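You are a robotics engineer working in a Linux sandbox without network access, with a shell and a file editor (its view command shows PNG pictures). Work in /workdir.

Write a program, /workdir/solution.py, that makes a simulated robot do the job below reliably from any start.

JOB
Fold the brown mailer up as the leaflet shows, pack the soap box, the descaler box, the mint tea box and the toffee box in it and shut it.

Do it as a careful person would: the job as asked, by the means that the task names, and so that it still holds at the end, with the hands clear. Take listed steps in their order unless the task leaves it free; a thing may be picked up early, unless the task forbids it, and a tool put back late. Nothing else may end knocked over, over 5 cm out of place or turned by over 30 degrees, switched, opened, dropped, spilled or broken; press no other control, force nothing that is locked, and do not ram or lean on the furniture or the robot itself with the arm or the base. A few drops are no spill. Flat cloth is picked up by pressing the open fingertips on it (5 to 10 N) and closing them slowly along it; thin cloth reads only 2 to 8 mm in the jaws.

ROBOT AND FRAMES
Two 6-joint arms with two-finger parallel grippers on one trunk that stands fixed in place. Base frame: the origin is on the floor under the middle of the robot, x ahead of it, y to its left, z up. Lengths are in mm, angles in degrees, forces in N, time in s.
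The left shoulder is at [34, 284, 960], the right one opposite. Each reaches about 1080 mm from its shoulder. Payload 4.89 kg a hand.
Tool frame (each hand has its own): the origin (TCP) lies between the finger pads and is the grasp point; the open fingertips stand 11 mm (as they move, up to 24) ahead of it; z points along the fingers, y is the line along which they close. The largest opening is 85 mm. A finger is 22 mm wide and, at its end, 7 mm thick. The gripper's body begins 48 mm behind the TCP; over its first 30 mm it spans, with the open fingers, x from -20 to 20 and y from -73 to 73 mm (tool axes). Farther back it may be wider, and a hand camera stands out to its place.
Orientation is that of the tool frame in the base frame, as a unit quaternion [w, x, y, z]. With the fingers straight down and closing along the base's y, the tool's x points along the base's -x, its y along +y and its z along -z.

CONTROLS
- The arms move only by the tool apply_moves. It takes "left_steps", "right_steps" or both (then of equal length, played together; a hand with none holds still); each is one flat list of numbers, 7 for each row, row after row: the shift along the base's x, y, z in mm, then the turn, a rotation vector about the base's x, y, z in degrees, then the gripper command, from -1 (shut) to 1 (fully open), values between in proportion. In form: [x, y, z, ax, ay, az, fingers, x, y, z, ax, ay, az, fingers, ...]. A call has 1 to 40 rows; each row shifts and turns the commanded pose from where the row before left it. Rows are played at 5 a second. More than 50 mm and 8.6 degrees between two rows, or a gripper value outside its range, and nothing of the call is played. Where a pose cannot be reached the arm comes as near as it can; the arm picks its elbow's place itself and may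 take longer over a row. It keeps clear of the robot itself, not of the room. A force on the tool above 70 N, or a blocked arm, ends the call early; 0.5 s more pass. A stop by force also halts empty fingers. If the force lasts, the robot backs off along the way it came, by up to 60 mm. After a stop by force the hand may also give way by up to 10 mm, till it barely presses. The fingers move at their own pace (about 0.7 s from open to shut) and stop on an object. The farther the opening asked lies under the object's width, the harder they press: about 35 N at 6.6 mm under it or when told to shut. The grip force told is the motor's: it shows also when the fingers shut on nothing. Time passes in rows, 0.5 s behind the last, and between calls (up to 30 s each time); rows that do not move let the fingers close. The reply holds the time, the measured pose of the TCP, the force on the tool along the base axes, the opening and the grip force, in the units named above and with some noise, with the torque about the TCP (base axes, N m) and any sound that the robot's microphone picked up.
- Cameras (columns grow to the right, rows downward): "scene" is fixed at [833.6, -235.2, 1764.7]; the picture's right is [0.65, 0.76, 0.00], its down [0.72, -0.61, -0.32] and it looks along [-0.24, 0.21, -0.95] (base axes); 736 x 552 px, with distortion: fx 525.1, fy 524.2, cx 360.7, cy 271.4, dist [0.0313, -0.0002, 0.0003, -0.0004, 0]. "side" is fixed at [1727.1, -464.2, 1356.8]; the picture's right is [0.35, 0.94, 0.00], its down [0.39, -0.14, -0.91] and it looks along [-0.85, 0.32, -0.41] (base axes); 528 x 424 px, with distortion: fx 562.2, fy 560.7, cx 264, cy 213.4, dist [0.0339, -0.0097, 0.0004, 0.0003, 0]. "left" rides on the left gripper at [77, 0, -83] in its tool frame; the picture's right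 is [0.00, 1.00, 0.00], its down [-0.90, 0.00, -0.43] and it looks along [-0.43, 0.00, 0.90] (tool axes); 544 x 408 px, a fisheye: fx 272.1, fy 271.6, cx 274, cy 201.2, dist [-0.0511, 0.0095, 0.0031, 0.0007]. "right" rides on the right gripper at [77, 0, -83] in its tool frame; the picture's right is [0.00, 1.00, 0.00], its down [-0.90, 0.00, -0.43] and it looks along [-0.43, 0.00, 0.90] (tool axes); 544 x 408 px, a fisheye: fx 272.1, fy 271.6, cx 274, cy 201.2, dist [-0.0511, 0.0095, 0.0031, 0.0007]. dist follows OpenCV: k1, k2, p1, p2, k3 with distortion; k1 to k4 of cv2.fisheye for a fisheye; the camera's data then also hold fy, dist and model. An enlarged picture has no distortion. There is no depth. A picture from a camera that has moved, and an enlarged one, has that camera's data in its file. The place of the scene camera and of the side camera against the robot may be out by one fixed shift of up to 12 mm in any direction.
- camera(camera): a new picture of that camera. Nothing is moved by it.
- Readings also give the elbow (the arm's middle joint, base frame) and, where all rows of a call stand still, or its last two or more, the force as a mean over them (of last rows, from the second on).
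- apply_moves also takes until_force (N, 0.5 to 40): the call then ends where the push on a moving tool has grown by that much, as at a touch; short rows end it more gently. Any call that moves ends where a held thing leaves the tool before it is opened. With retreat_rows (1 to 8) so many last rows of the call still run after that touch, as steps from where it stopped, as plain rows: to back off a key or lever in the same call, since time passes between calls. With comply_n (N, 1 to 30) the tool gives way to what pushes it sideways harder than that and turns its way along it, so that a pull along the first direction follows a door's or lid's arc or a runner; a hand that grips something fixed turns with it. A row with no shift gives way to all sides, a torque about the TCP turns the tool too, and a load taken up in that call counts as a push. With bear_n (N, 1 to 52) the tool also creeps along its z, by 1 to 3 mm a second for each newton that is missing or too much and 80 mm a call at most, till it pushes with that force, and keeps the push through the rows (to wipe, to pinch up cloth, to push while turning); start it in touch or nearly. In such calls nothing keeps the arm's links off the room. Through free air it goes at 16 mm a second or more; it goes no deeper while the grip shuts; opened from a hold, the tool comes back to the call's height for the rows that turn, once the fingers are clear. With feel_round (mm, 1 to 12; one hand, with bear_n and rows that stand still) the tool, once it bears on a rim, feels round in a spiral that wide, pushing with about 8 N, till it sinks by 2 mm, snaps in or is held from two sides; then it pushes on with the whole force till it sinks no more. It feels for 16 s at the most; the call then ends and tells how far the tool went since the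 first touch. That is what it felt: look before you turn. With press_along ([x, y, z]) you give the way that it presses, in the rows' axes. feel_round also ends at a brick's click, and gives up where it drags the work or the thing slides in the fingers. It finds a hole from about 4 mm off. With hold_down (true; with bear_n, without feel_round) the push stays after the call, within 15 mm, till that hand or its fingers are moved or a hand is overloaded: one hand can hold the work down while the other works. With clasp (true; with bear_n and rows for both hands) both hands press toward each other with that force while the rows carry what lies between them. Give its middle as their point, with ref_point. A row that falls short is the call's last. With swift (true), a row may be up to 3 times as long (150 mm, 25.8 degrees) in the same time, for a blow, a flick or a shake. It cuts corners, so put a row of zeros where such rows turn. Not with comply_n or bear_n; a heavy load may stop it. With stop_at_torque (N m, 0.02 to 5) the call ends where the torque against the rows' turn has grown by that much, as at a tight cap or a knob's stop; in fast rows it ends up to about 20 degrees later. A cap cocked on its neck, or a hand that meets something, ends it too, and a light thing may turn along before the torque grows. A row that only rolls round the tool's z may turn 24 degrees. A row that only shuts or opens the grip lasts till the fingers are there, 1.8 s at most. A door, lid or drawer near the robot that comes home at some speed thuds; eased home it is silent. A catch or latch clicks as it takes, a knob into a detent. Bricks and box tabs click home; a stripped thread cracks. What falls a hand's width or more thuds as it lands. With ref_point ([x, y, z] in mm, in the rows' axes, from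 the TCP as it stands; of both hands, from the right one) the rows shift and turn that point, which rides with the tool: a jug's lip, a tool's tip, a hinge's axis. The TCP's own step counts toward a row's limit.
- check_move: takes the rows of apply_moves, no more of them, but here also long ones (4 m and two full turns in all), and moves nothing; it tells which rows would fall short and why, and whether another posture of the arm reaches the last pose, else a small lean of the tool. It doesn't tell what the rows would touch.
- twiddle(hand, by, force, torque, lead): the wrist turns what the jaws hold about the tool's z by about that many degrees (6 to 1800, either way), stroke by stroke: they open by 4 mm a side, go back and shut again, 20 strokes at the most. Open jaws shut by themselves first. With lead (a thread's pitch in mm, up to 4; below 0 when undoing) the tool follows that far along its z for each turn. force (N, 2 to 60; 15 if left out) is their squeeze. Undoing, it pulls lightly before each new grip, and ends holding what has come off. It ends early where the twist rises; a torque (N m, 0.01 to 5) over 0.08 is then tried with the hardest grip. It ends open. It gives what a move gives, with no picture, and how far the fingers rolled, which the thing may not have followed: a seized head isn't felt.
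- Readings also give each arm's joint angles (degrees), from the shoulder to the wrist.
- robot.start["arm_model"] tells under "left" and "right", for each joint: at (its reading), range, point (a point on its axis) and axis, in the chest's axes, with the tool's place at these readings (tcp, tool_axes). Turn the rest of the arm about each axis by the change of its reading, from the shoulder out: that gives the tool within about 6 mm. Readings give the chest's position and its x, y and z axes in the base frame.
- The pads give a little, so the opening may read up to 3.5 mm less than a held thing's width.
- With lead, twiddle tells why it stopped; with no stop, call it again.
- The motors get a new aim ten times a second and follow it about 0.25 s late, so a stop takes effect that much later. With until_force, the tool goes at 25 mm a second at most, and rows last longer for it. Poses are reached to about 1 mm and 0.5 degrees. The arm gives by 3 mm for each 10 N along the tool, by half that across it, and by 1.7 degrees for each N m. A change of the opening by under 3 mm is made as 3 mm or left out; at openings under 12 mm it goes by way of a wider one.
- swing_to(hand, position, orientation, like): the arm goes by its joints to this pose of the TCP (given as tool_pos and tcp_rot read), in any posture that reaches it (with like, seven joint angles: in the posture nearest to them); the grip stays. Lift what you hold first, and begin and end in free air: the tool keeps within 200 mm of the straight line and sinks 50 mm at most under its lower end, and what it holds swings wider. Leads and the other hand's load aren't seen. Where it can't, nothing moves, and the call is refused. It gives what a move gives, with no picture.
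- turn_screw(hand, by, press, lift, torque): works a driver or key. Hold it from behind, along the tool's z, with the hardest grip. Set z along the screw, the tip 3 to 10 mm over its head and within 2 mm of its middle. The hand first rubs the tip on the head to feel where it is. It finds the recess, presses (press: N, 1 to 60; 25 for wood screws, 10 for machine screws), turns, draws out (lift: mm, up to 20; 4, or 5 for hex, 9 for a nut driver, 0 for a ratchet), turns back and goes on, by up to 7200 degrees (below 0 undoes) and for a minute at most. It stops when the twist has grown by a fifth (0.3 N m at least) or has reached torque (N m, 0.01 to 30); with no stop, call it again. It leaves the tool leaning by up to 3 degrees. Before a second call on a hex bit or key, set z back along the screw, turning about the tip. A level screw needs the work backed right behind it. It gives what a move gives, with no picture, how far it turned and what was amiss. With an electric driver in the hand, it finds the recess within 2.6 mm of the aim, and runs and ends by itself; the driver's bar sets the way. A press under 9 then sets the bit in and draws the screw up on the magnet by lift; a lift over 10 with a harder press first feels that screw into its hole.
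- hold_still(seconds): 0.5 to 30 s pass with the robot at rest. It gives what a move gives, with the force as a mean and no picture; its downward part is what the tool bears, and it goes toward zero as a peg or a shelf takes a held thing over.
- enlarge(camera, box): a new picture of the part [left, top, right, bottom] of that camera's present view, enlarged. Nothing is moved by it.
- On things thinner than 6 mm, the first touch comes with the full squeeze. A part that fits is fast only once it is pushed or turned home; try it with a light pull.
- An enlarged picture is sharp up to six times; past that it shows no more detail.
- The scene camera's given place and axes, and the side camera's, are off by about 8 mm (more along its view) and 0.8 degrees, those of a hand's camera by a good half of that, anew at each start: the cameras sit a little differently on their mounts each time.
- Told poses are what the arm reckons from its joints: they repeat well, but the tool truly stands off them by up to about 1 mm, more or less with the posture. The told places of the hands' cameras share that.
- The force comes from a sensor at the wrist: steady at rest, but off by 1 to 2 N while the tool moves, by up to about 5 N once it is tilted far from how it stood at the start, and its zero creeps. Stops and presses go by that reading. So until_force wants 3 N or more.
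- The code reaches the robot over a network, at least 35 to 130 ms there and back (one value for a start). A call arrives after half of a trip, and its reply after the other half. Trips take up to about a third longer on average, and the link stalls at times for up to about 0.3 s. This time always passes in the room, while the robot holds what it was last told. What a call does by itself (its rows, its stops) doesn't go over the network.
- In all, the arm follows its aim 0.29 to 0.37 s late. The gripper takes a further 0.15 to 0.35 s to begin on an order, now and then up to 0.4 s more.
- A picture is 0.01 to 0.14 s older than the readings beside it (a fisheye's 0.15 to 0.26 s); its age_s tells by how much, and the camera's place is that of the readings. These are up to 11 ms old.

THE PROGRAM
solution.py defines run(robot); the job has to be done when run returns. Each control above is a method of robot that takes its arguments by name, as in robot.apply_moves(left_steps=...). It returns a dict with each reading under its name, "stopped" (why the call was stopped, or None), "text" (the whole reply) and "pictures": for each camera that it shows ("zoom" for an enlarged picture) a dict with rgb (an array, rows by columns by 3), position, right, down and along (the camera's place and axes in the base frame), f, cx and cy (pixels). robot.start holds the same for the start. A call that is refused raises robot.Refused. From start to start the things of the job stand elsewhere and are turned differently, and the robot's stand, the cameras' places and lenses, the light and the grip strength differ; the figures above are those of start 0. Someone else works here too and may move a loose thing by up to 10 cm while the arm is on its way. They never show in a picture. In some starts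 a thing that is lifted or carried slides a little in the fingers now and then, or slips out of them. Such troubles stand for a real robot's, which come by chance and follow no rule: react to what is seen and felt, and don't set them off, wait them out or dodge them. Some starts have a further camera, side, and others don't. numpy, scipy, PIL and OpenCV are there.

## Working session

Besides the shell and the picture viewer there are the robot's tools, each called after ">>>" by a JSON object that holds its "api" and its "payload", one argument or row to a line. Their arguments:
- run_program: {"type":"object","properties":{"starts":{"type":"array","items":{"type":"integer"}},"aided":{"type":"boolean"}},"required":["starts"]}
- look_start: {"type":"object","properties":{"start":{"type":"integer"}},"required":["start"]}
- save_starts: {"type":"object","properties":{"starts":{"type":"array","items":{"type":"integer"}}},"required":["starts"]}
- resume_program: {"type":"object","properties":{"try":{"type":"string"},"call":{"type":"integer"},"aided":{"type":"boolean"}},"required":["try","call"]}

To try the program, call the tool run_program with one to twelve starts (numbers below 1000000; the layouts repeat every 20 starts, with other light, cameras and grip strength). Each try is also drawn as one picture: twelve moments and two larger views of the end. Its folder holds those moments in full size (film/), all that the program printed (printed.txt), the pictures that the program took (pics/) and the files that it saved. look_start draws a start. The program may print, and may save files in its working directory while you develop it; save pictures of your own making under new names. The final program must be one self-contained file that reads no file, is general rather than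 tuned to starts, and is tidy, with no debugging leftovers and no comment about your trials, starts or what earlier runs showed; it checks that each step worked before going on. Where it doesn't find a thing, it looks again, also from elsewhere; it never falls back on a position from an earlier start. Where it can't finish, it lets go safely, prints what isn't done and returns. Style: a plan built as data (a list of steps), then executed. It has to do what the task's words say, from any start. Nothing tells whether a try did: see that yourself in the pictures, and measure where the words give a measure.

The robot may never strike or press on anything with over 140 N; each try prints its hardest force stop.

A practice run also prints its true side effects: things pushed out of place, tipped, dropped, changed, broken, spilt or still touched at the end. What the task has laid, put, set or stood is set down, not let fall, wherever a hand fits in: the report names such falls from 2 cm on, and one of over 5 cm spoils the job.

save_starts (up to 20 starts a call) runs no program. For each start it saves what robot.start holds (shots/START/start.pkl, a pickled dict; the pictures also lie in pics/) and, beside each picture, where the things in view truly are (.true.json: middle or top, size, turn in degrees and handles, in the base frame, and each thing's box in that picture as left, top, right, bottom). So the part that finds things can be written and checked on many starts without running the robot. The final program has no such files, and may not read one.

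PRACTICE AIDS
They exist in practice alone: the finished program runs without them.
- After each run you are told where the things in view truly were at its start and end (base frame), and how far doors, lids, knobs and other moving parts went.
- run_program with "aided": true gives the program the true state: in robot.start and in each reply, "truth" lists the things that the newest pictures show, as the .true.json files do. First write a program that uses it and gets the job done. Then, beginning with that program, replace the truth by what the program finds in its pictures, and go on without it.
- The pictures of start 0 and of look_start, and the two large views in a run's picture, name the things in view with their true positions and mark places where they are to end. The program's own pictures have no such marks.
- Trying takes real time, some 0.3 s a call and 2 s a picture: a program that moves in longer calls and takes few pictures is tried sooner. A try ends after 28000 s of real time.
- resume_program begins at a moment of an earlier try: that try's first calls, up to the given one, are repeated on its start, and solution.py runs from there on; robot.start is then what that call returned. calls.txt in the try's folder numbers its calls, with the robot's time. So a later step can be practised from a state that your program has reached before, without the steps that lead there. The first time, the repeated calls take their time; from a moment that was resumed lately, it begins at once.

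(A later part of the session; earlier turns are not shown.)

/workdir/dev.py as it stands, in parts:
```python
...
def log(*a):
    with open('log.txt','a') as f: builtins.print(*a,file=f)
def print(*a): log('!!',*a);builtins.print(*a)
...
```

```bash
cd /workdir && cat fold.py shut.py plan.py dev.py mk.sh sm.sh x_trace.py
```

```text
# ---------------------------------------------------------------- holding the mailer

def aside(s):
    """Where the hand of side s waits and watches."""
    return to(210 * s, -30, 130, 270 + 65 * s, (10 * s, 0), 0)


def press_down(job, x, y, lean, jaws=0, force=30, cameras=CAMERAS):
    """The left hand holds the flat card down on the table at this point."""
    arms, over = job.arms, to(x, y, 110, 180, (-lean, 0), jaws)
    arms.travel({'left': over}, 60)
    job.check_unmoved(cameras)
    arms.go('left', raised(over, -50), to(z=18))
    arms.feel('left', 22, 5, 5)
    arms.bear('left', force)
    job.locate(cameras)
    if np.linalg.norm(arms.tip('left') - (x, y, 3)) > 10:
        raise Failed('the left hand has missed the card')


def hold_front_wall(job, s):
    """The hand of side s pinches the front wall upright and, if need be, slides the mailer to its station."""
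    arms, hand, other = job.work_at(job.mailer.place), HAND_OF[s], HAND_OF[-s]
    if job.holder != hand:
        y, jaws = (-59, 30) if job.holder else (-66, 44)
        over = to(62 * s, y, 130, 270 + 90 * s, (12 * s, 0), jaws)
        arms.travel({HAND_OF[side]: aside(side) for side in SIDE if HAND_OF[side] != job.holder})
        if not job.holder:
            job.locate()
            arms.move({other: [aside(-s)], hand: [aside(s), over]})
            job.locate()
        arms.go(hand, over, to(z=34))
        arms.go(hand, to(y=-59, jaws=20), to(jaws=0), rest=4, pace=10)
        if not 1 < arms.opening(hand) < 8:
            raise Failed('the front wall is not in the jaws')
        release_front_wall(job)
        job.holder = hand
        job.expect({'front wall': 90})
        job.locate()
    if (np.abs(job.mailer.place - job.station()) > (10, 7, 3)).any():
        there = job.table.frame(job.station())
        arms.move({each: [arms.frame.pose_into(there.pose_out(arms.pose(each)))] for each in HANDS}, pace=12)
        job.mailer.place = job.station()
        job.locate()
    return arms


def release_front_wall(job):
    for s, hand in HAND_OF.items():
        if job.holder == hand:
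            job.work_at(job.mailer.place).jaws(hand, 24)
            job.holder = None
            job.arms.travel({hand: aside(s)})


def check_folds(job, angles, carried=None):
    """Checks that the panels, or the one that they carry along, no longer show best where they lay unfolded."""
    job.expect(angles)
    frame = job.locate().frame
    for panel, angle in angles.items():
        folded, flat = [np.max([plainness(job.eyes.views['scene'], frame, carried or panel, {**job.mailer.state, panel: a})
                                for a in range(middle - 12, middle + 13, 3)]) for middle in (angle, 0)]
        if folded < 0.6 * flat:
            job.expect({panel: 0})
            raise Failed('the %s has not stayed folded' % panel)


# ---------------------------------------------------------------- folding the tray
# Card springs back by nearly half, so each crease is bent far past square and held there for a while.

def behind(panel, folds, x, y, az, lean, gap=0):
    """The pose at which the shut fingertips touch a panel's outer face at the pattern's point x, y."""
    axes, shift = placing(panel, folds)
    tool = tool_axes(to(az=az, lean=lean))
    push = axes[:, 2] @ tool
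    corner = np.array([11, 7, 0]) * np.tanh(5 * push)
    depth = max(11 * abs(push[0]) + 7 * abs(push[1]), 7.5 * abs(push[0]) + 13 * abs(push[1]) - 6.5 * push[2])
    point = shift + axes @ [x, y, -HALF - gap - depth + corner @ push]
    return to(*point - tool @ corner, az, lean, 0)


def fold_front_wall(job):
    """The right fingers come up under the end of the wall that juts out over the table's edge."""
    def push(a, out=48):
        lean = np.interp(a, (90, 130), (15, 0)), np.interp(a, (40, 120), (-30, -12))
        return behind('front wall', {'front wall': a}, np.interp(a, (30, 110), (80, 45)), -59 - out, 270, lean)
    slide_to_edge(job)
    arms = job.work_at(job.mailer.place)
    arms.travel({'right': to(80, -150, 110, 270, (15, -30), 0)})
    press_down(job, -10, 22, 25)
    arms.go('right', to(80, -150, 60), to(z=-14), to(y=-122))
    arms.go('right', *[push(a, 53) for a in (10, 30, 50)], *map(push, (70, 90, 110, 125, 138, 150)), pace=10, rest=35)
    arms.go('right', *map(push, (125, 100, 75, 60)), to(z=100), pace=15)
    job.expect({'left front ear': -9, 'right front ear': -9})
    arms.travel({hand: aside(s) for s, hand in HAND_OF.items()})
    check_folds(job, {'front wall': 82})


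def under_lid(a):
    """The slanted fingers lie under the right edge of the tuck flap, with the lid raised by this angle."""
    return to(72, 70 + 186 * cos(a), 186 * sin(a) - 26, 270, (50, max(0, a - 70) / 3), 0)


def fold_back_wall(job):
    """The right fingers raise the wall by way of the lid, and then crease it from behind."""
    def push(a):
        return behind('back wall', {'back wall': a}, -30, 109, 340, (0, np.interp(a, (100, 150), (25, 10))))
    arms = hold_front_wall(job, 1)
    release_front_wall(job)
    press_down(job, -10, 22, 25)
    arms.go('right', to(170, -60, 110, 270, (20, 0)), to(130, 256, 50, lean=(50, 0)), to(z=-40))
    arms.go('right', *map(under_lid, range(-3, 70, 6)), pace=25, rest=10)
    arms.go('right', *map(under_lid, range(63, 10, -6)), pace=25)
    job.expect({'back wall': 26, 'lid': 0, 'tuck flap': 0})
    press_down(job, -185, 0, 15, 85, 40, ['scene', 'left'])
    arms.go('right', *map(under_lid, range(15, 125, 6)), pace=25, rest=5)
    arms.go('right', *map(under_lid, range(117, 40, -6)), pace=25)
    arms.go('right', to(y=240, z=80, lean=(30, 10)), to(-30, 220, 50, 340, (0, 18)), to(y=170, z=30, lean=(0, 25)))
    job.expect({'back wall': 84, 'left back ear': -8, 'right back ear': -8})
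    arms.go('right', to(y=115, z=42), *map(push, (90, 110, 125, 138, 147, 154)), pace=10, rest=35)
    arms.go('right', *map(push, (138, 125, 100, 75)), to(y=130), pace=15)
    arms.go('right', to(200, 130, 60, lean=(5, 10)))
    arms.travel({hand: aside(s) for s, hand in HAND_OF.items()})
    check_folds(job, {'back wall': 84}, 'tuck flap')


# How the hand stands as it folds an ear: the ear's angles, and for these the hand's roll, its lean outward, its lean
# to the back and its height.
EAR_STANCES = {'back': ((0, 30, 60, 90, 130, 165), (90, 90, 70, 40, 0, 0), (26, 25, 23, 17, 8, 10),
                        (0, -10, -15, -16, -20, -24), (32, 28, 16, 14, 14, 14)),
               'front': ((0, 40, 90, 130), (0, 0, 0, 0), (8, 12, 14, 10), (-14, -8, -3, 3), (14, 14, 14, 14))}


def fold_ears(job, s):
    arms, hand = hold_front_wall(job, -s), HAND_OF[s]
    for wall, t in (('back', 1), ('front', -1)):
        ear, (angles, *stances) = '%s %s ear' % (SIDE[s], wall), EAR_STANCES[wall]

        def push(a, gap=0):
            roll, outward, back, height = [np.interp(a, angles, stance) for stance in stances]
            return behind(ear, {wall + ' wall': 87 - 2 * t, ear: a}, s * np.interp(a, (0, 90), (141.8, 132.8)),
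                          t * (59 + height), 270 + s * roll, (s * outward, back), gap)
        first = push(-18, 8)
        arms.go(hand, to(172 * s, None, None, first[3], first[4:6]), to(y=first[1], z=60), first)
        arms.go(hand, *map(push, range(0, 141, 20)), push(155), pace=15, rest=15)
        arms.go(hand, *map(push, (140, 115, 90, 65)), pace=20)
        arms.go(hand, to(145 * s, 15 * t), to(160 * s, 10 * t, 50, lean=(8 * s, -12)))
    arms.travel({hand: aside(s)})
    check_folds(job, {'%s %s ear' % (SIDE[s], wall): 85 for wall in EAR_STANCES})


def fold_outer_wall(job, s, tilt):
    """The fingers lift the side flap by its edge. Where it lies on the table, the holding hand tips the tray first."""
    def under(a, tip=0):
        x, z = 196.2 * cos(tip) - 98.1 + 125.7 * cos(a), 196.2 * sin(tip) + 125.7 * sin(a)
        lean = np.interp(a, (5, 65), (35, 0))
        return to(s * (x - 20 * sin(lean) + 13 * cos(lean)), -31, z - 20 * cos(lean) - 13 * sin(lean),
                  270, (s * lean, lean / 3), 0)

    def tipped(tip):
        return swung(level, np.array([-98.1 * s, 0, 0]), [0, -s * tip, 0])
    arms, hand, other = hold_front_wall(job, -s), HAND_OF[s], HAND_OF[-s]
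    level, first = arms.pose(other), under(tilt - 4, tilt)
    arms.travel({hand: to(first[0] + 25 * s, first[1], 130, first[3], first[4:6], 0)})
    arms.go(other, *map(tipped, np.linspace(0, tilt, 5)), pace=12)
    arms.go(hand, to(z=first[2]), first, pace=25)
    steps = np.linspace([tilt, tilt], [45, 0], 6)
    arms.move({hand: [under(*step) for step in steps], other: [tipped(tip) for _, tip in steps]}, pace=12)
    arms.go(hand, *map(under, range(50, 91, 10)), under(94), pace=25, rest=15)
    arms.go(hand, *map(under, (80, 65, 50, 38)))
    arms.travel({hand: aside(s)})
    check_folds(job, {SIDE[s] + ' outer wall': 46}, SIDE[s] + ' inner wall')


def roll_inner_wall(job, s):
    """The inner finger rolls the wall over while the outer one backs it; a pinch near the floor locks its tabs."""
    def pad_at(x, z, jaws, lean=0):
        return to(s * (x + jaws / 2 * cos(lean)), -3, z - jaws / 2 * sin(lean), 270, (s * lean, -5), jaws)
    job.inset = SUPPORTED if s > 0 else OVERHUNG
    arms, hand = hold_front_wall(job, -s), HAND_OF[s]
    # A nudge on the lid's wing stands the back wall upright, so that its ear lies low enough.
    arms.go(hand, to(185 * s, 0, 135, 270 + 90 * s, (15 * s, 0), 0), to(y=145), to(126 * s))
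    arms.go(hand, to(y=62), to(y=100), pace=15)
    arms.go(hand, to(185 * s), to(y=0), pad_at(222, 130, 0), pad_at(222, 45, 0))
    arms.go(hand, pad_at(200, 68, 0), pad_at(174, 88, 0), pad_at(143, 100, 0), pad_at(111, 104, 0), pace=20)
    arms.go(hand, pad_at(90, 100, 20, 5), pad_at(75, 90, 40), pad_at(64, 75, 50), pad_at(58, 60, 50),
            pad_at(58, 48, 46), pad_at(65, 38, 38), pace=8)
    arms.go(hand, pad_at(68, 20, 34, -3), pad_at(72, 14, 34, -7), pace=8)
    arms.go(hand, pad_at(77, 15, 28, -6), to(), pad_at(82, 17, 22, -4), to(), pad_at(86, 19, 16, -2), to(),
            pad_at(90, 20, 10), to(), to(s * 94.7, jaws=0), pace=2, rest=3)
    if not 5 < arms.opening(hand) < 13:
        raise Failed('the side wall is not in the jaws')
    arms.shift(hand, z=-3)
    arms.jaws(hand, 20)
    arms.go(hand, to(z=85), to(jaws=0), rest=3)
    if not 61 < arms.feel(hand, 25) < 70:
        raise Failed('the side wall does not stand')
    arms.bear(hand, 8)
    arms.bear(hand, 25)
    arms.travel({hand: aside(s)})
    panels = ['%s %s' % (SIDE[s], part) for part in ('outer wall', 'wall top', 'inner wall', 'front ear', 'back ear')]
    job.locked.update(panels, TRAY)
    job.expect(dict.fromkeys(job.locked, 90))
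    job.locate()


# ---------------------------------------------------------------- shutting

def bend_wing(job, s):
    def push(a, gap=0):
        lean, roll = np.interp(a, (90, 160), (14, 27)), np.interp(a, (0, 90, 160), (130, 80, 24))
        return behind(wing, {**TRAY, 'lid': 8 * cos(a) * (a > 5), wing: a}, s * 123, 162,
                      270 + s * roll, (s * lean * sin(a), lean * cos(a)), gap)
    arms, hand, wing = hold_front_wall(job, -s), HAND_OF[s], SIDE[s] + ' lid wing'
    first = push(0, 12)
    arms.go(hand, to(190 * s, 20, 130, first[3], (0, 8), 0), to(y=first[1] + 15), first)
    arms.go(hand, *map(push, range(15, 151, 15)), push(162), pace=15, rest=35)
    arms.go(hand, *map(push, range(140, 69, -10)), pace=15)
    arms.go(hand, to(170 * s), aside(s))
    check_folds(job, {wing: 94})


def bend_tuck_flap(job):
    """The flap is bent less than the other panels: its spring against the front wall keeps the lid shut."""
    def grip(a, lid, jaws=0, out=8):
        axes, shift = placing('tuck flap', {**TRAY, 'lid': lid, 'tuck flap': a})
        return to(*shift + axes @ [35, 234.7 + out, 0], 360, (0, -a - lid), jaws)
    arms = hold_front_wall(job, -1)
    arms.go('right', to(z=260), grip(0, 0, 40, 80), grip(0, 0, 40), grip(0, 0), rest=3)
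    if not 1 < arms.opening('right') < 8:
        raise Failed('the tuck flap is not in the jaws')
    arms.go('right', *[grip(*angles) for angles in np.linspace((0, 0), (118, -40), 15)], rest=25)
    arms.go('right', *[grip(*angles) for angles in np.linspace((118, -40), (64, -14), 7)], grip(64, -14, 24), rest=3)
    arms.go('right', grip(64, -14, 24, 80), to(z=260, lean=(0, 0)), raised(aside(1), 100))
    job.expect({'lid': -14})
    check_folds(job, {'tuck flap': 65})


def on_lid(gape):
    """The hinder of the open fingers lies on the lid near its front edge, the lid being open by this angle."""
    return to(15, 59 - 102 * cos(gape) + HALF * sin(gape) - 42.5, 62.5 + 102 * sin(gape) + HALF * cos(gape), 360, (0, 0), 85)


def astride(gape, bend, out=35, jaws=58):
    """Open fingers, one on the lid and one that far out on the tuck flap, which give them these angles."""
    fall = bend - gape
    ridge = np.array([59 - 114.7 * cos(gape), 62.5 + 114.7 * sin(gape)])
    ridge += 2.2 * np.array([sin((gape - fall) / 2), cos((gape - fall) / 2)])
    front = ridge - out * np.array([cos(fall), sin(fall)])
    back = ridge + (np.sqrt(jaws ** 2 - (out * sin(bend)) ** 2) - out * cos(bend)) * np.array([cos(gape), -sin(gape)])
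    return to(15, *(front + back) / 2, 360, (0, np.degrees(np.arcsin((front[1] - back[1]) / jaws))), jaws)


def tuck_in(arms):
    """Leads the tuck flap's edge in behind the front wall. Where it lands on the wall, it is bent farther."""
    arms.go('right', astride(34, 40, 70, 85), astride(34, 45), pace=10, rest=3)
    arms.go('right', *[astride(34, bend) for bend in range(50, 116, 5)], pace=5)
    for bend in (119, 125, 131):
        way = [astride(34, bend), astride(30, bend, 33), astride(26, bend - 2, 30), astride(22, 112, 24), astride(18, 104, 19)]
        before = arms.force('right')[2]
        arms.go('right', *way, pace=3)
        if arms.force('right')[2] < before + 6:
            return
        arms.go('right', *way[::-1], pace=5)
    raise Failed('the tuck flap does not go in')


def shut_lid(job):
    arms = job.work_at(job.mailer.place)
    arms.travel({hand: raised(aside(s), 80) for s, hand in HAND_OF.items() if hand != job.holder})
    job.locate()
    place = job.mailer.place
    release_front_wall(job)
    arms.travel({'left': to(-102, -75, 130, 180, (-13, -6), 0)})
    job.check_unmoved()
    arms.go('left', to(y=-62, z=75), to(y=-30))
    arms.feel('left', 16, 4)
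    arms.bear('left', 15)
    job.check_unmoved()
    job.work_at(place).travel({'right': on_lid(118)}, 255)
    job.expect({'lid': 45})
    arms.go('right', *map(on_lid, range(114, 33, -8)), pace=15)
    tuck_in(arms)
    arms.go('right', astride(14, 99, 14), astride(10, 96, 10), astride(6, 93, 6), astride(3, 91, 3), pace=3)
    arms.go('right', to(y=-66, z=66), pace=5)
    arms.go('right', to(z=61.5), pace=1, rest=35)
    arms.shift('right', z=20, pace=2)
    arms.travel({hand: aside(s) for s, hand in HAND_OF.items()}, 190)
    arms.go('right', to(150, 130, 130, 313, (30, 28)), to(z=70))
    job.expect({'lid': 90, 'tuck flap': 90, 'left lid wing': 92, 'right lid wing': 92})
    shut = job.eyes.find(job.mailer, job.eyes.look(['scene', 'right'], job.mailer), job.spreads(job.mailer))
    if not shut or job.mailer.state['lid'] < 86 or job.mailer.state['tuck flap'] < 78:
        job.expect({'lid': 50, 'tuck flap': 66})
        raise Failed('the lid has sprung open')


# ---------------------------------------------------------------- the plan

PLAN = [
    ('find the mailer and the table', find_table),
    ("feel the table's height", touch_table),
    ('calibrate the cameras', calibrate),
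    ('find the leaflet and the boxes', survey),
    *[('put the %s ready' % name, park, name) for name in BOXES],
    ('fold the front wall up', fold_front_wall),
    ('fold the back wall up', fold_back_wall),
    ('fold the left ears in', fold_ears, -1),
    ('fold the right ears in', fold_ears, 1),
    ('fold the right outer wall up', fold_outer_wall, 1, 0),
    ('fold the left outer wall up', fold_outer_wall, -1, 25),
    ('roll the left inner wall over and lock it', roll_inner_wall, -1),
    ('roll the right inner wall over and lock it', roll_inner_wall, 1),
    *[('pack the %s' % name, pack, name) for name in BOXES],
    ("bend the lid's right wing", bend_wing, 1),
    ("bend the lid's left wing", bend_wing, -1),
    ('bend the tuck flap', bend_tuck_flap),
    ('shut the lid', shut_lid),
    ('draw the hands back', Job.go_home),
]
ATTEMPTS = 4


def let_go(job):
    """Sets down what is carried, frees both hands and draws them back."""
    def set_free(hand):
        if job.carrier == hand and arms.opening(hand) > 10 and arms.reading[hand + '_gripper_force'] > 4:
            arms.shift(hand, z=-arms.pose(hand)[2], pace=5, until_force=3)
        if arms.opening(hand) > 1:
            arms.jaws(hand, min(arms.opening(hand) + 16, 85))
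        if arms.aim[hand][2] < HOME[hand][2] - 50:
            arms.go(hand, backed(arms.pose(hand), 50), pace=15)

    def draw_back(hand):
        try:
            job.go_home(hand)
        except Failed:
            arms.go(hand, to(*arms.frame.into(HUB)))
            job.go_home(hand)

    arms = job.work_at()
    for hand, action in product(sorted(HANDS, key=lambda hand: hand == job.holder), (set_free, draw_back)):
        try:
            action(hand)
        except (Failed, arms.robot.Refused) as trouble:
            print('The %s hand could not be drawn back: %s' % (hand, trouble))
    job.holder = job.carrier = None


def attempt(job, title, action, *arguments):
    try:
        for thing in (job.mailer, *job.boxes.values()):
            if thing.lost:
                job.seek(thing)
        action(job, *arguments)
        return True
    except (Failed, job.arms.robot.Refused) as trouble:
        print('Trying to %s: %s' % (title, trouble))
        let_go(job)
        return False


def run(robot):
    job = Job(robot)
    for number, step in enumerate(PLAN):
        if not any(attempt(job, *step) for _ in range(ATTEMPTS)):
            print('Not done: ' + '; '.join(title for title, *_ in PLAN[number:]))
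            return
    print('The mailer is folded, packed and shut.')


import builtins, traceback, json
STOP=99;STATE=None;BEGIN=0;EXTRA=None
def log(*a):
    with open('log.txt','a') as f: builtins.print(*a,file=f)
def print(*a): log('!!',*a);builtins.print(*a)
class Count:
    def __init__(s,r):
        s._r=r;s.n=0;s.T={};s.start=dict(r.start);s.Refused=r.Refused;s.see(r.start)
        s.start.setdefault('arm_model',{'left':{'point':[[60,420,0]]},'right':{'point':[[60,-420,0]]}});s.start.setdefault('chest position',[0,0,960])
    def see(s,r):
        for t in r.get('truth') or []: s.T[t['name'].replace('brown mailer ','').replace('brown ','')]={**t,'n':s.n}
        for l in r['text'].split('\n'):
            if re.search('sound|heard|click|thud|microph',l): log('   #%d <%s>'%(s.n,l[:100]))
        if r.get('stopped') and not re.search('grown|grew|touch|changed by as much',r['stopped']): log('   #%d STOP'%s.n,r['stopped'][:110])
    def __getattr__(s,k):
        def f(**kw):
            s.n+=1;r=getattr(s._r,k)(**kw);s.see(r)
            if 'short' in r['text'] and k!='check_move': log('  SHORT',s.n,[l for l in r['text'].split('\n') if 'short' in l][0][:200])
            return r
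        return f
fm=lambda v,p='%.0f':'('+' '.join(p%x for x in v)+')'
ab=lambda k:''.join(w[0] for w in k.split()) if ' ' in k else k
def overlay(name,thing,state,views,table):
    ims=[]
    for v in views:
        I=np.ascontiguousarray(v.picture['rgb'][...,::-1]).copy();I[v.clear==0]=I[v.clear==0]//2+20;so=thing.solids(state,table);b,n=v.rim(so)
        if len(b):
            p=v.pixels(b@np.vstack(so),state);o=edge_offsets(v.likeness(thing.colour),p,n,5)
            for q,e in zip(p,o): cv2.circle(I,tuple(np.int32(q*8).tolist()),8,(0,255,0) if abs(e)<1.5 else (0,255,255) if abs(e)<3 else (0,0,255),-1,shift=3)
        k=min(544/I.shape[1],408/I.shape[0]);I=cv2.resize(I,None,fx=k,fy=k,interpolation=cv2.INTER_AREA)[:408,:544];J=np.zeros((408,544,3),np.uint8);J[:I.shape[0],:I.shape[1]]=I;ims.append(J)
    cv2.imwrite(name,np.hstack(ims))
def run(robot,run0=run):
    global fit,attempt,check_folds,PLAN,plainness
    r=Count(robot);fit0,attempt0,feel0,init0,es0,cf0=fit,attempt,Arms.feel,Job.__init__,plainness,check_folds;J=[];ES={}
    def fit(thing,guess,views,table,spreads):
        val,m,t=fit0(thing,guess,views,table,spreads);q=r.T.get(thing.name);p=np.array([{**guess,**val}[k] for k in LOOSE]);o=''
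        if q: e=p-np.r_[q['centre'][:2],q['yaw']];e[2]=wrap(e[2],180);o='err'+fm(e,'%.1f')+('?' if r.n-q['n']>4 else '')+(' tilt%d'%q['tilt'] if q['tilt']>1 else '')
        if 'z' in val: o+=' z=%.1f'%val['z']+('/%.1f'%(q['centre'][2]-748.75) if q else '')
        for k in val:
            if k in PANELS and k not in J[0].locked:
                tr=r.T.get(k,{}).get('now')
                if tr is None or abs(tr-val[k])>5: o+=' %s=%d'%(ab(k),val[k])+('' if tr is None else '/%d'%tr)
        log('   #%d'%r.n,thing.name[:6],''.join(v.camera[0] for v in views),'%d/%d'%(m,t),fm(p),o);overlay('o%03d_%s.jpg'%(r.n,thing.name[:4]),thing,{**guess,**val},views,table)
        return val,m,t
    def plainness(v,f,panel,folds): x=es0(v,f,panel,folds);ES.setdefault(panel,[]).append(x);return x
    def check_folds(*a):
        try: cf0(*a)
        finally:
            for k,c in ES.items(): log('   es',ab(k),'%.2f/%.2f'%(np.max(c[:9]),np.max(c[9:])),'true',*[r.T.get(q,{}).get('now') for q in a[1]])
            ES.clear()
    def feel(s,hand,*a,**k): z=feel0(s,hand,*a,**k);log('   #%d feel %s %.1f open %.1f'%(r.n,hand[0],z,s.opening(hand)));return z
    def init(j,rb):
        init0(j,rb);J.append(j)
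        if STATE:
            S=STATE;r.n=S['n'];vars(j.table).update(S['table']);j.eyes.mounts.update(zip(j.eyes.mounts,S['mounts']));j.holder,j.inset,j.locked=S['holder'],S['inset'],set(S['locked'])
            for th in(j.mailer,j.leaflet,*j.boxes.values()): th.state.update(S['things'][th.name])
            for h in HANDS: j.arms.aim[h]=np.array(S['aim'][h])
            c=j.table.frame(j.leaflet.place).out(LEAFLET);j.arms.obstacles=np.vstack([balls(*e,3,22) for e in np.linspace(c[:2],c[2:],17)]);j.eyes.look(['scene'])
    def attempt(j,title,*a):
        i=[p[0] for p in FULL].index(title) if title!='extra' else 99;log('%d %s  #%d t%.0f'%(i,title,r.n,j.arms.reading['clock']));ok=attempt0(j,title,*a)
        if ok: json.dump({'n':r.n,'table':vars(j.table),'mounts':list(j.eyes.mounts.values()),'holder':j.holder,'inset':j.inset,'locked':list(j.locked),'aim':{h:list(j.arms.aim[h]) for h in HANDS},'things':{t.name:t.state for t in(j.mailer,j.leaflet,*j.boxes.values())}},open('state%d.json'%(i+1),'w'),default=float)
        return ok
    Arms.feel,Job.__init__=feel,init;FULL=PLAN;PLAN=PLAN[BEGIN:STOP]+([('extra',EXTRA)] if EXTRA else [])
    try: run0(r)
    except Exception: log(traceback.format_exc());raise
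    log('END #%d t%.0f'%(r.n,J[0].arms.reading['clock']))
#!/bin/sh
# mk.sh [STOP [RUN BEGIN]] ; mk.sh final
cd /workdir && cat core.py body.py arms.py things.py see.py job.py push.py boxes.py fold.py shut.py plan.py > solution.py
if [ "$1" != final ]; then cat dev.py >> solution.py; echo "STOP=${1:-99}" >> solution.py
if [ -n "$2" ]; then echo "BEGIN=$3;STATE=json.loads('''$(cat runs/$2/state$3.json)''')" >> solution.py; python -c "import json;print('call',json.load(open('runs/$2/state$3.json'))['n'])"; fi
[ -n "$4" ] && cat $4 >> solution.py; fi
python -m py_compile solution.py
#!/bin/sh
# sm.sh NNN : trouble lines of a batch
for d in /workdir/runs/$1_*; do echo "== $(basename $d) $(tail -1 $d/log.txt)"; grep '!!\|thud\|SHORT\|Traceback\|STOP' $d/log.txt | grep -v 'folded, packed\|left the tool' | cut -c1-${2:-130} | head -${3:-8}; done
_call0=Arms.call
def _call(s,control,**kw):
    r=_call0(s,control,**kw)
    if control=='apply_moves':
        rb=s.robot;n=rb.n
        for cam in TRACE_CAMS:
            if cam=='zoom': rb.enlarge(camera='scene',box=TRACE_BOX)
            elif cam=='side':
                try: rb.enlarge(camera='side',box=TRACE_SIDE)
                except Exception: pass
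            else: rb.camera(camera=cam)
        T=rb.T;o=''
        for h in HANDS:
            if h+'_steps' in kw: o+=' %s tip%s F%s w%.1f g%.0f'%(h[0],fm(s.tip(h),'%.1f'),fm(s.force(h)),s.opening(h),r[h+'_gripper_force'])
        log('   T#%d'%n,o,TRACE_TXT(T))
    return r
Arms.call=_call
```

```bash
cd /workdir; for s in 41 42 43 45 48 49 50 54 55 56 58 59; do echo "== $s"; awk '/^9 fold the back/{p=1} /^10 /{p=0} p' runs/036_start$s/log.txt | grep -v feel | sed -n '7,11p' | cut -c1-120; done
```

```text
== 41
   #222 mailer slr 146/155 (594 -205 -90) err(-2.9 2.3 0.0)
   #229 mailer sl 276/341 (600 -207 -89) err(0.8 -0.2 0.1) tilt13 fw=92/84 bw=19/27 lid=-8/0 tf=-14/0
   #235 mailer sl 197/202 (598 -209 -89) err(0.6 -1.7 -0.3) bw=32/25 lid=-6/0 tf=10/0
   #247 mailer slr 258/261 (595 -208 -90) err(0.0 0.3 0.1)
   es tf 0.91/0.01 true 84.1
== 42
   #152 mailer slr 149/176 (594 -152 -90) err(-1.6 1.4 -0.4)
   #159 mailer sl 248/303 (596 -152 -90) err(-2.3 1.7 0.1) tilt13 fw=92/84 bw=13/26
   #165 mailer sl 190/194 (596 -153 -90) err(-0.9 1.3 0.3)
   #177 mailer slr 275/281 (595 -153 -90) err(-0.1 0.8 -0.1) rfe=-13/-8
   es tf 0.81/0.00 true 84.8
== 43
   #136 mailer slr 161/165 (595 -256 -90) err(-1.7 1.2 -0.2)
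   #143 mailer sl 232/356 (605 -262 -87) err(6.4 -4.4 1.6) tilt13 lfe=3/-7 bw=14/26 lid=-7/0 tf=-6/0
   #143 mailer sl 232/356 (605 -262 -87) err(6.4 -4.4 1.6) tilt13 lfe=3/-7 bw=14/26 lid=-7/0 tf=-6/0
   #143 mailer sl 234/357 (605 -262 -87) err(6.4 -4.4 1.6) tilt13 lfe=3/-7 bw=14/26 lid=-7/0 tf=-6/0
!! Trying to fold the back wall up: the mailer is not to be seen as expected
== 45
   #185 mailer slr 140/170 (596 -203 -91) err(-1.5 2.7 -0.6)
   #192 mailer sl 241/304 (597 -205 -90) err(-1.7 1.8 0.0) tilt13 fw=96/85 bw=14/26 tf=7/0
   #198 mailer sl 188/192 (598 -206 -90) err(0.1 0.6 0.4)
   #210 mailer slr 368/372 (596 -206 -90) err(0.6 0.8 -0.3)
   es tf 0.18/nan true 84.2
== 48
   #155 mailer slr 166/193 (595 -157 -90) err(-0.6 1.4 0.1)
   #162 mailer sl 231/352 (605 -160 -88) err(7.1 -2.2 1.2) tilt12 lfe=0/-8 fw=96/84 bw=21/26 lid=-18/0
   #162 mailer sl 232/352 (605 -160 -88) err(7.2 -2.1 1.2) tilt12 lfe=0/-8 fw=96/84 bw=21/26 lid=-18/0
   #162 mailer sl 229/353 (605 -160 -88) err(7.1 -2.2 1.4) tilt12 lfe=0/-8 fw=96/84 bw=19/26 lid=-15/0
!! Trying to fold the back wall up: the mailer is not to be seen as expected
== 49
   #143 mailer slr 133/148 (596 -202 -90) err(-1.2 2.4 -0.1)
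   #150 mailer sl 249/296 (598 -203 -90) err(-2.1 1.0 -0.5) tilt13 fw=97/84 bw=14/26 tf=10/0
   #156 mailer sl 193/212 (597 -204 -89) err(-0.9 0.3 -0.5) tf=7/0
   #168 mailer slr 348/357 (596 -204 -90) err(0.3 0.0 0.2) lbe=0/-9
   es tf 0.83/0.08 true 85.0
== 50
   #152 mailer slr 148/155 (596 -200 -90) err(-1.2 2.2 0.0)
   #159 mailer sl 256/323 (598 -200 -89) err(-1.5 1.6 0.5) tilt12 fw=91/85 bw=13/26
   #165 mailer sl 190/194 (597 -201 -89) err(-0.6 1.2 0.5)
   #177 mailer slr 288/292 (596 -201 -90) err(0.1 1.4 0.3)
   es tf 0.68/0.00 true 84.8
== 54
   #158 mailer slr 127/140 (594 -204 -90) err(-2.2 2.2 -0.0)
   #165 mailer sl 290/338 (596 -205 -89) err(-1.6 0.6 -0.4) tilt13 fw=97/84 bw=12/26 tf=12/0
   #171 mailer sl 196/206 (594 -205 -89) err(-1.9 1.1 -0.5)
   #183 mailer slr 245/249 (594 -206 -90) err(-0.1 1.1 0.4) bw=79/85 lid=10/1
   es tf 0.84/0.00 true 85.0
== 55
   #134 mailer slr 120/134 (594 -205 -90) err(-2.1 1.1 -0.1)
   #141 mailer sl 276/331 (599 -209 -89) err(0.1 -1.7 -0.1) tilt13 fw=94/84 bw=11/27 tf=25/0
   #147 mailer sl 198/202 (595 -206 -90) err(-1.8 0.8 -0.7) tf=5/0
   #159 mailer slr 229/233 (594 -207 -90) err(-1.1 0.2 -0.0) lid=7/1
   es tf 0.98/0.00 true 85.2
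== 56
   #160 mailer slr 124/146 (595 -202 -90) err(-2.5 2.9 -0.3)
   #167 mailer sl 277/330 (596 -203 -90) err(-3.8 2.2 -0.0) tilt13 fw=98/85 bw=17/27 lid=-5/0 tf=12/0
   #173 mailer sl 192/195 (598 -206 -89) err(-0.3 -0.7 0.6)
   #185 mailer slr 237/238 (595 -206 -90) err(-0.1 -0.5 -0.0) lid=8/1 lbe=-2/-8
   es tf 0.93/0.00 true 84.8
== 58
   #160 mailer slr 148/177 (595 -152 -90) err(-1.9 2.0 -0.1)
   #167 mailer sl 245/338 (596 -152 -90) err(-2.7 1.7 -0.7) tilt13 bw=14/26
   #173 mailer sl 190/196 (597 -154 -89) err(-1.4 0.3 -0.3)
   #185 mailer slr 288/294 (595 -154 -90) err(0.2 0.3 0.1)
   es tf 0.68/0.00 true 85.0
== 59
   #145 mailer slr 151/163 (596 -253 -90) err(-0.4 1.2 0.1) fw=98/85
   #152 mailer sl 259/356 (604 -259 -88) err(4.6 -5.1 0.9) tilt13 lfe=-3/-9 bw=19/26 lid=-9/0 tf=-14/0
!! Trying to fold the back wall up: the mailer has moved
9 fold the back wall up  #157 t271
   #162 mailer slr 209/291 (617 -266 -89) err(12.9 -11.7 0.2) tilt27 lfe=-1/-9 fw=96/85 bw=62/26 lid=-12/0 tf=15/0
```

```bash
cd /workdir && cat ed.py off.py; cat fk.sh; ls runs/036_start43 | head -5; ls runs/036_start43/pics | head -5
```

```text
def sub(f,a,b,n=1):
    s=open(f).read();assert s.count(a)==n,(f,a,s.count(a));open(f,'w').write(s.replace(a,b))
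def between(f,a,b,new):
    s=open(f).read();i=s.index(a);j=s.index(b,i) if b else len(s);open(f,'w').write(s[:i]+new+s[j:])
"""offline helpers: views from a run folder"""
import json,glob,numpy as np,cv2,re
import S
from S import *
def load_state(run,n):
    st=json.load(open('runs/%s/state%d.json'%(run,n)));t=Table();vars(t).update(st['table'])
    mounts=dict(zip([(c,a) for c in CAMERAS for a in range(6)],st['mounts']));m=new_mailer();m.state.update(st['things']['mailer'])
    return st,t,mounts,m
START={'arm_model':{'left':{'point':[[60,420,0]]},'right':{'point':[[60,-420,0]]}},'chest position':[0,0,960]}
def view(run,name,t,mounts,focus,aims=None):
    p=json.load(open('runs/%s/pics/%s.json'%(run,name)));p['rgb']=cv2.imread('runs/%s/pics/%s.png'%(run,name))[...,::-1]
    cam=name.split('_')[1];cam='scene' if cam=='zoom' else cam
    arms=np.vstack([part for h in HANDS for part in Body(START,h).shape(np.array(aims[h]))[:2]]) if aims else np.array([[0,0,-999,1.]])
    return View(cam,p,mounts,arms,t,focus)
def wire(v,m,t,state=None,k=2):
    I=cv2.resize(np.ascontiguousarray(v.picture['rgb'][...,::-1]),None,fx=k,fy=k,interpolation=cv2.INTER_CUBIC)
    for so in m.solids(state or m.state,t):
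        n=len(so)//2;c=(so[:n]+so[n:])/2
        pts=np.vstack([np.linspace(c[i-1],c[i],12) for i in range(n)]);p=(v.pixels(pts)+.5)*k-.5
        cv2.polylines(I,[np.int32(p*8)],True,(0,255,0),1,cv2.LINE_AA,shift=3)
    return I
def pics_by_call(run):
    """call number -> picture name (for runs from the beginning)"""
    calls=[int(l.split()[0]) for l in open('runs/%s/calls.txt'%run) if l.split() and l.split()[-1] in('camera','enlarge')]
    names=[f.split('/')[-1][:-4] for f in sorted(glob.glob('runs/%s/pics/*.png'%run)) if '/000_' not in f]
    return dict(zip(calls[::-1],names[::-1]))
def side_by_side(ims,h=600): cv2.imwrite('mine/m.png',np.hstack([cv2.resize(I,(I.shape[1]*h//I.shape[0],h),interpolation=cv2.INTER_AREA) for I in ims]))
#!/bin/sh
cd /workdir; python fake.py ${1:-4} ${2:-25} 'range(10)' > /tmp/f1 2>&1 & python fake.py ${1:-4} ${2:-25} 'range(10,20)' > /tmp/f2 2>&1; wait; cat /tmp/f1 /tmp/f2 | sed 's/push([^)]*)[^ ]* /P/g; s/so:r12 de:r12 mi:r12 to:r12//' | cut -c1-200
calls.txt
film
film.png
log.txt
o003_mail.jpg
000_left.json
000_left.png
000_right.json
000_right.png
000_scene.json
```

```bash
cd /workdir && cat > lg.py <<'EOF'
import re,glob,collections,numpy as np,sys
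A=collections.defaultdict(list)
for f in sorted(glob.glob('runs/%s_*/log.txt'%sys.argv[1])):
    step=None;bad=False
    for l in open(f):
        m=re.match(r'(\d+) ',l)
        if m: step=int(m[1])
        if l.startswith('!!') and step>=8: bad=True
        if bad: break
        for k,v,t in re.findall(r' (\w+)=(-?\d+)/(-?\d+)(?= |$)',l):
            if k!='z': A[k,step].append(int(t))
for k in sorted({k for k,s in A}):
    print(k,' '.join('%d:%d..%d'%(s,np.percentile(A[kk,s],10),np.percentile(A[kk,s],90)) for kk,s in sorted(A) if kk==k))
EOF
python lg.py 036; sed -n '/^10 /,$p' runs/036_start42/log.txt | cut -c1-100 | grep -v 'soap\|descal\|mint\|toffee' | head -90
```

```text
bw 9:26..27 10:79..85 11:79..79 12:78..79 13:77..78
fw 9:84..85 11:89..89
lbe 9:-8..-8 10:-9..-8 11:82..82 12:81..82
lfe 9:-8..-7 10:85..85 13:85..87
lid 9:0..1 10:0..1 11:0..0 13:0..0 14:1..1 15:1..1 20:0..0
llw 23:93..94
rfe 9:-8..-8 10:-8..-8 15:86..86
rlw 21:93..93 22:93..93 23:93..93
tf 9:0..0 10:0..0 13:0..0 14:0..0 15:0..0 20:0..0 23:64..97
10 fold the left ears in  #177 t297
   #182 mailer slr 283/289 (595 -153 -90) err(-0.1 0.7 -0.1) rfe=-13/-8
   #187 mailer slr 334/343 (595 -153 -90) err(-0.2 0.7 -0.1)
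   #193 mailer slr 281/287 (594 -153 -90) err(0.6 -0.1 0.2)
   #206 mailer slr 284/288 (595 -154 -90) err(0.5 0.5 0.1)
   es lbe 0.84/0.74 true 82.8 87.8
   es lfe 1.00/0.06 true 82.8 87.8
11 fold the right ears in  #206 t344
   #215 mailer slr 248/254 (595 -153 -89) err(0.8 0.1 0.5)
   #228 mailer slr 247/257 (594 -153 -90) err(0.2 0.7 0.3) bw=84/79
   es rbe 0.80/0.76 true 85.4 85.7
   es rfe 1.00/0.30 true 85.4 85.7
12 fold the right outer wall up  #228 t390
   #239 mailer slr 247/254 (595 -152 -90) err(0.9 0.7 0.4) bw=84/78
   es riw 0.96/0.02 true 45.6
13 fold the left outer wall up  #239 t413
   #248 mailer slr 429/432 (595 -151 -89) err(0.9 0.7 -0.0)
   #259 mailer slr 233/245 (595 -152 -89) err(0.8 -0.1 0.2) lid=6/0
   es liw 0.97/0.03 true 46.4
14 roll the left inner wall over and lock it  #259 t446
   #270 feel l 66.5 open 0.0
   #271 <heard: click, click>
   #277 mailer slr 213/217 (594 -151 -89) err(0.1 0.1 -0.4)
15 roll the right inner wall over and lock it  #277 t484
   #286 mailer slr 254/259 (594 -151 -89) err(-0.4 0.7 -0.1)
   #291 mailer slr 347/360 (595 -84 -91) err(-0.7 0.3 0.5)
   #302 <heard: click, click>
   #302 feel r 65.7 open 0.0
   #309 mailer slr 366/392 (595 -84 -90) err(-0.6 0.4 -0.2)
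   #325 mailer sr 280/303 (596 -84 -90) err(-0.2 -0.7 -0.3)
   #327 feel r 11.2 open 68.0
   #346 mailer sr 302/326 (596 -83 -90) err(-0.2 0.1 -0.3)
   #348 feel r 12.4 open 70.0
   #367 mailer sr 286/309 (596 -83 -90) err(-0.2 0.0 -0.3)
   #369 feel r 12.7 open 68.0
   #388 mailer sr 303/323 (596 -83 -90) err(-0.3 0.1 -0.3)
   #390 feel r 11.6 open 66.0
20 bend the lid's right wing  #396 t673
   #401 mailer slr 366/377 (595 -84 -90) err(-0.6 0.4 -0.3)
   #406 mailer slr 502/510 (595 -84 -90) err(-1.2 0.4 -0.1)
   #412 mailer slr 385/401 (594 -84 -90) err(-0.6 0.1 0.3)
   #421 mailer slr 394/419 (595 -84 -90) err(-0.5 -0.0 0.2)
   es rlw 1.00/0.22 true 94.1
21 bend the lid's left wing  #421 t712
   #430 mailer slr 390/399 (595 -84 -90) err(-0.4 -0.1 -0.2)
   #439 mailer slr 379/388 (595 -84 -90) err(-0.1 -1.0 -0.1)
   es llw 0.96/0.04 true 94.6
22 bend the tuck flap  #439 t747
   #448 mailer slr 408/420 (595 -84 -90) err(-0.7 0.2 0.2)
   #456 mailer slr 514/530 (596 -84 -90) err(-0.3 -0.2 0.2)
   es tf 0.96/0.74 true 64.8
23 shut the lid  #456 t780
   #461 mailer slr 495/506 (596 -84 -90) err(-0.4 -0.1 0.2)
   #468 mailer slr 590/595 (596 -84 -90) err(-0.3 -0.2 -0.1)
   #470 feel l 63.3 open 0.0
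   #475 mailer slr 530/539 (596 -84 -90) err(-0.3 -0.1 -0.0)
   #482 STOP stopped in row 3 (right hand): the held thing left the tool; the commanded pose is now 
   #492 mailer sr 726/733 (595 -84 -90) err(-0.6 -0.4 -0.3)
24 draw the hands back  #492 t838
!! The mailer is folded, packed and shut.
END #493 t844
```

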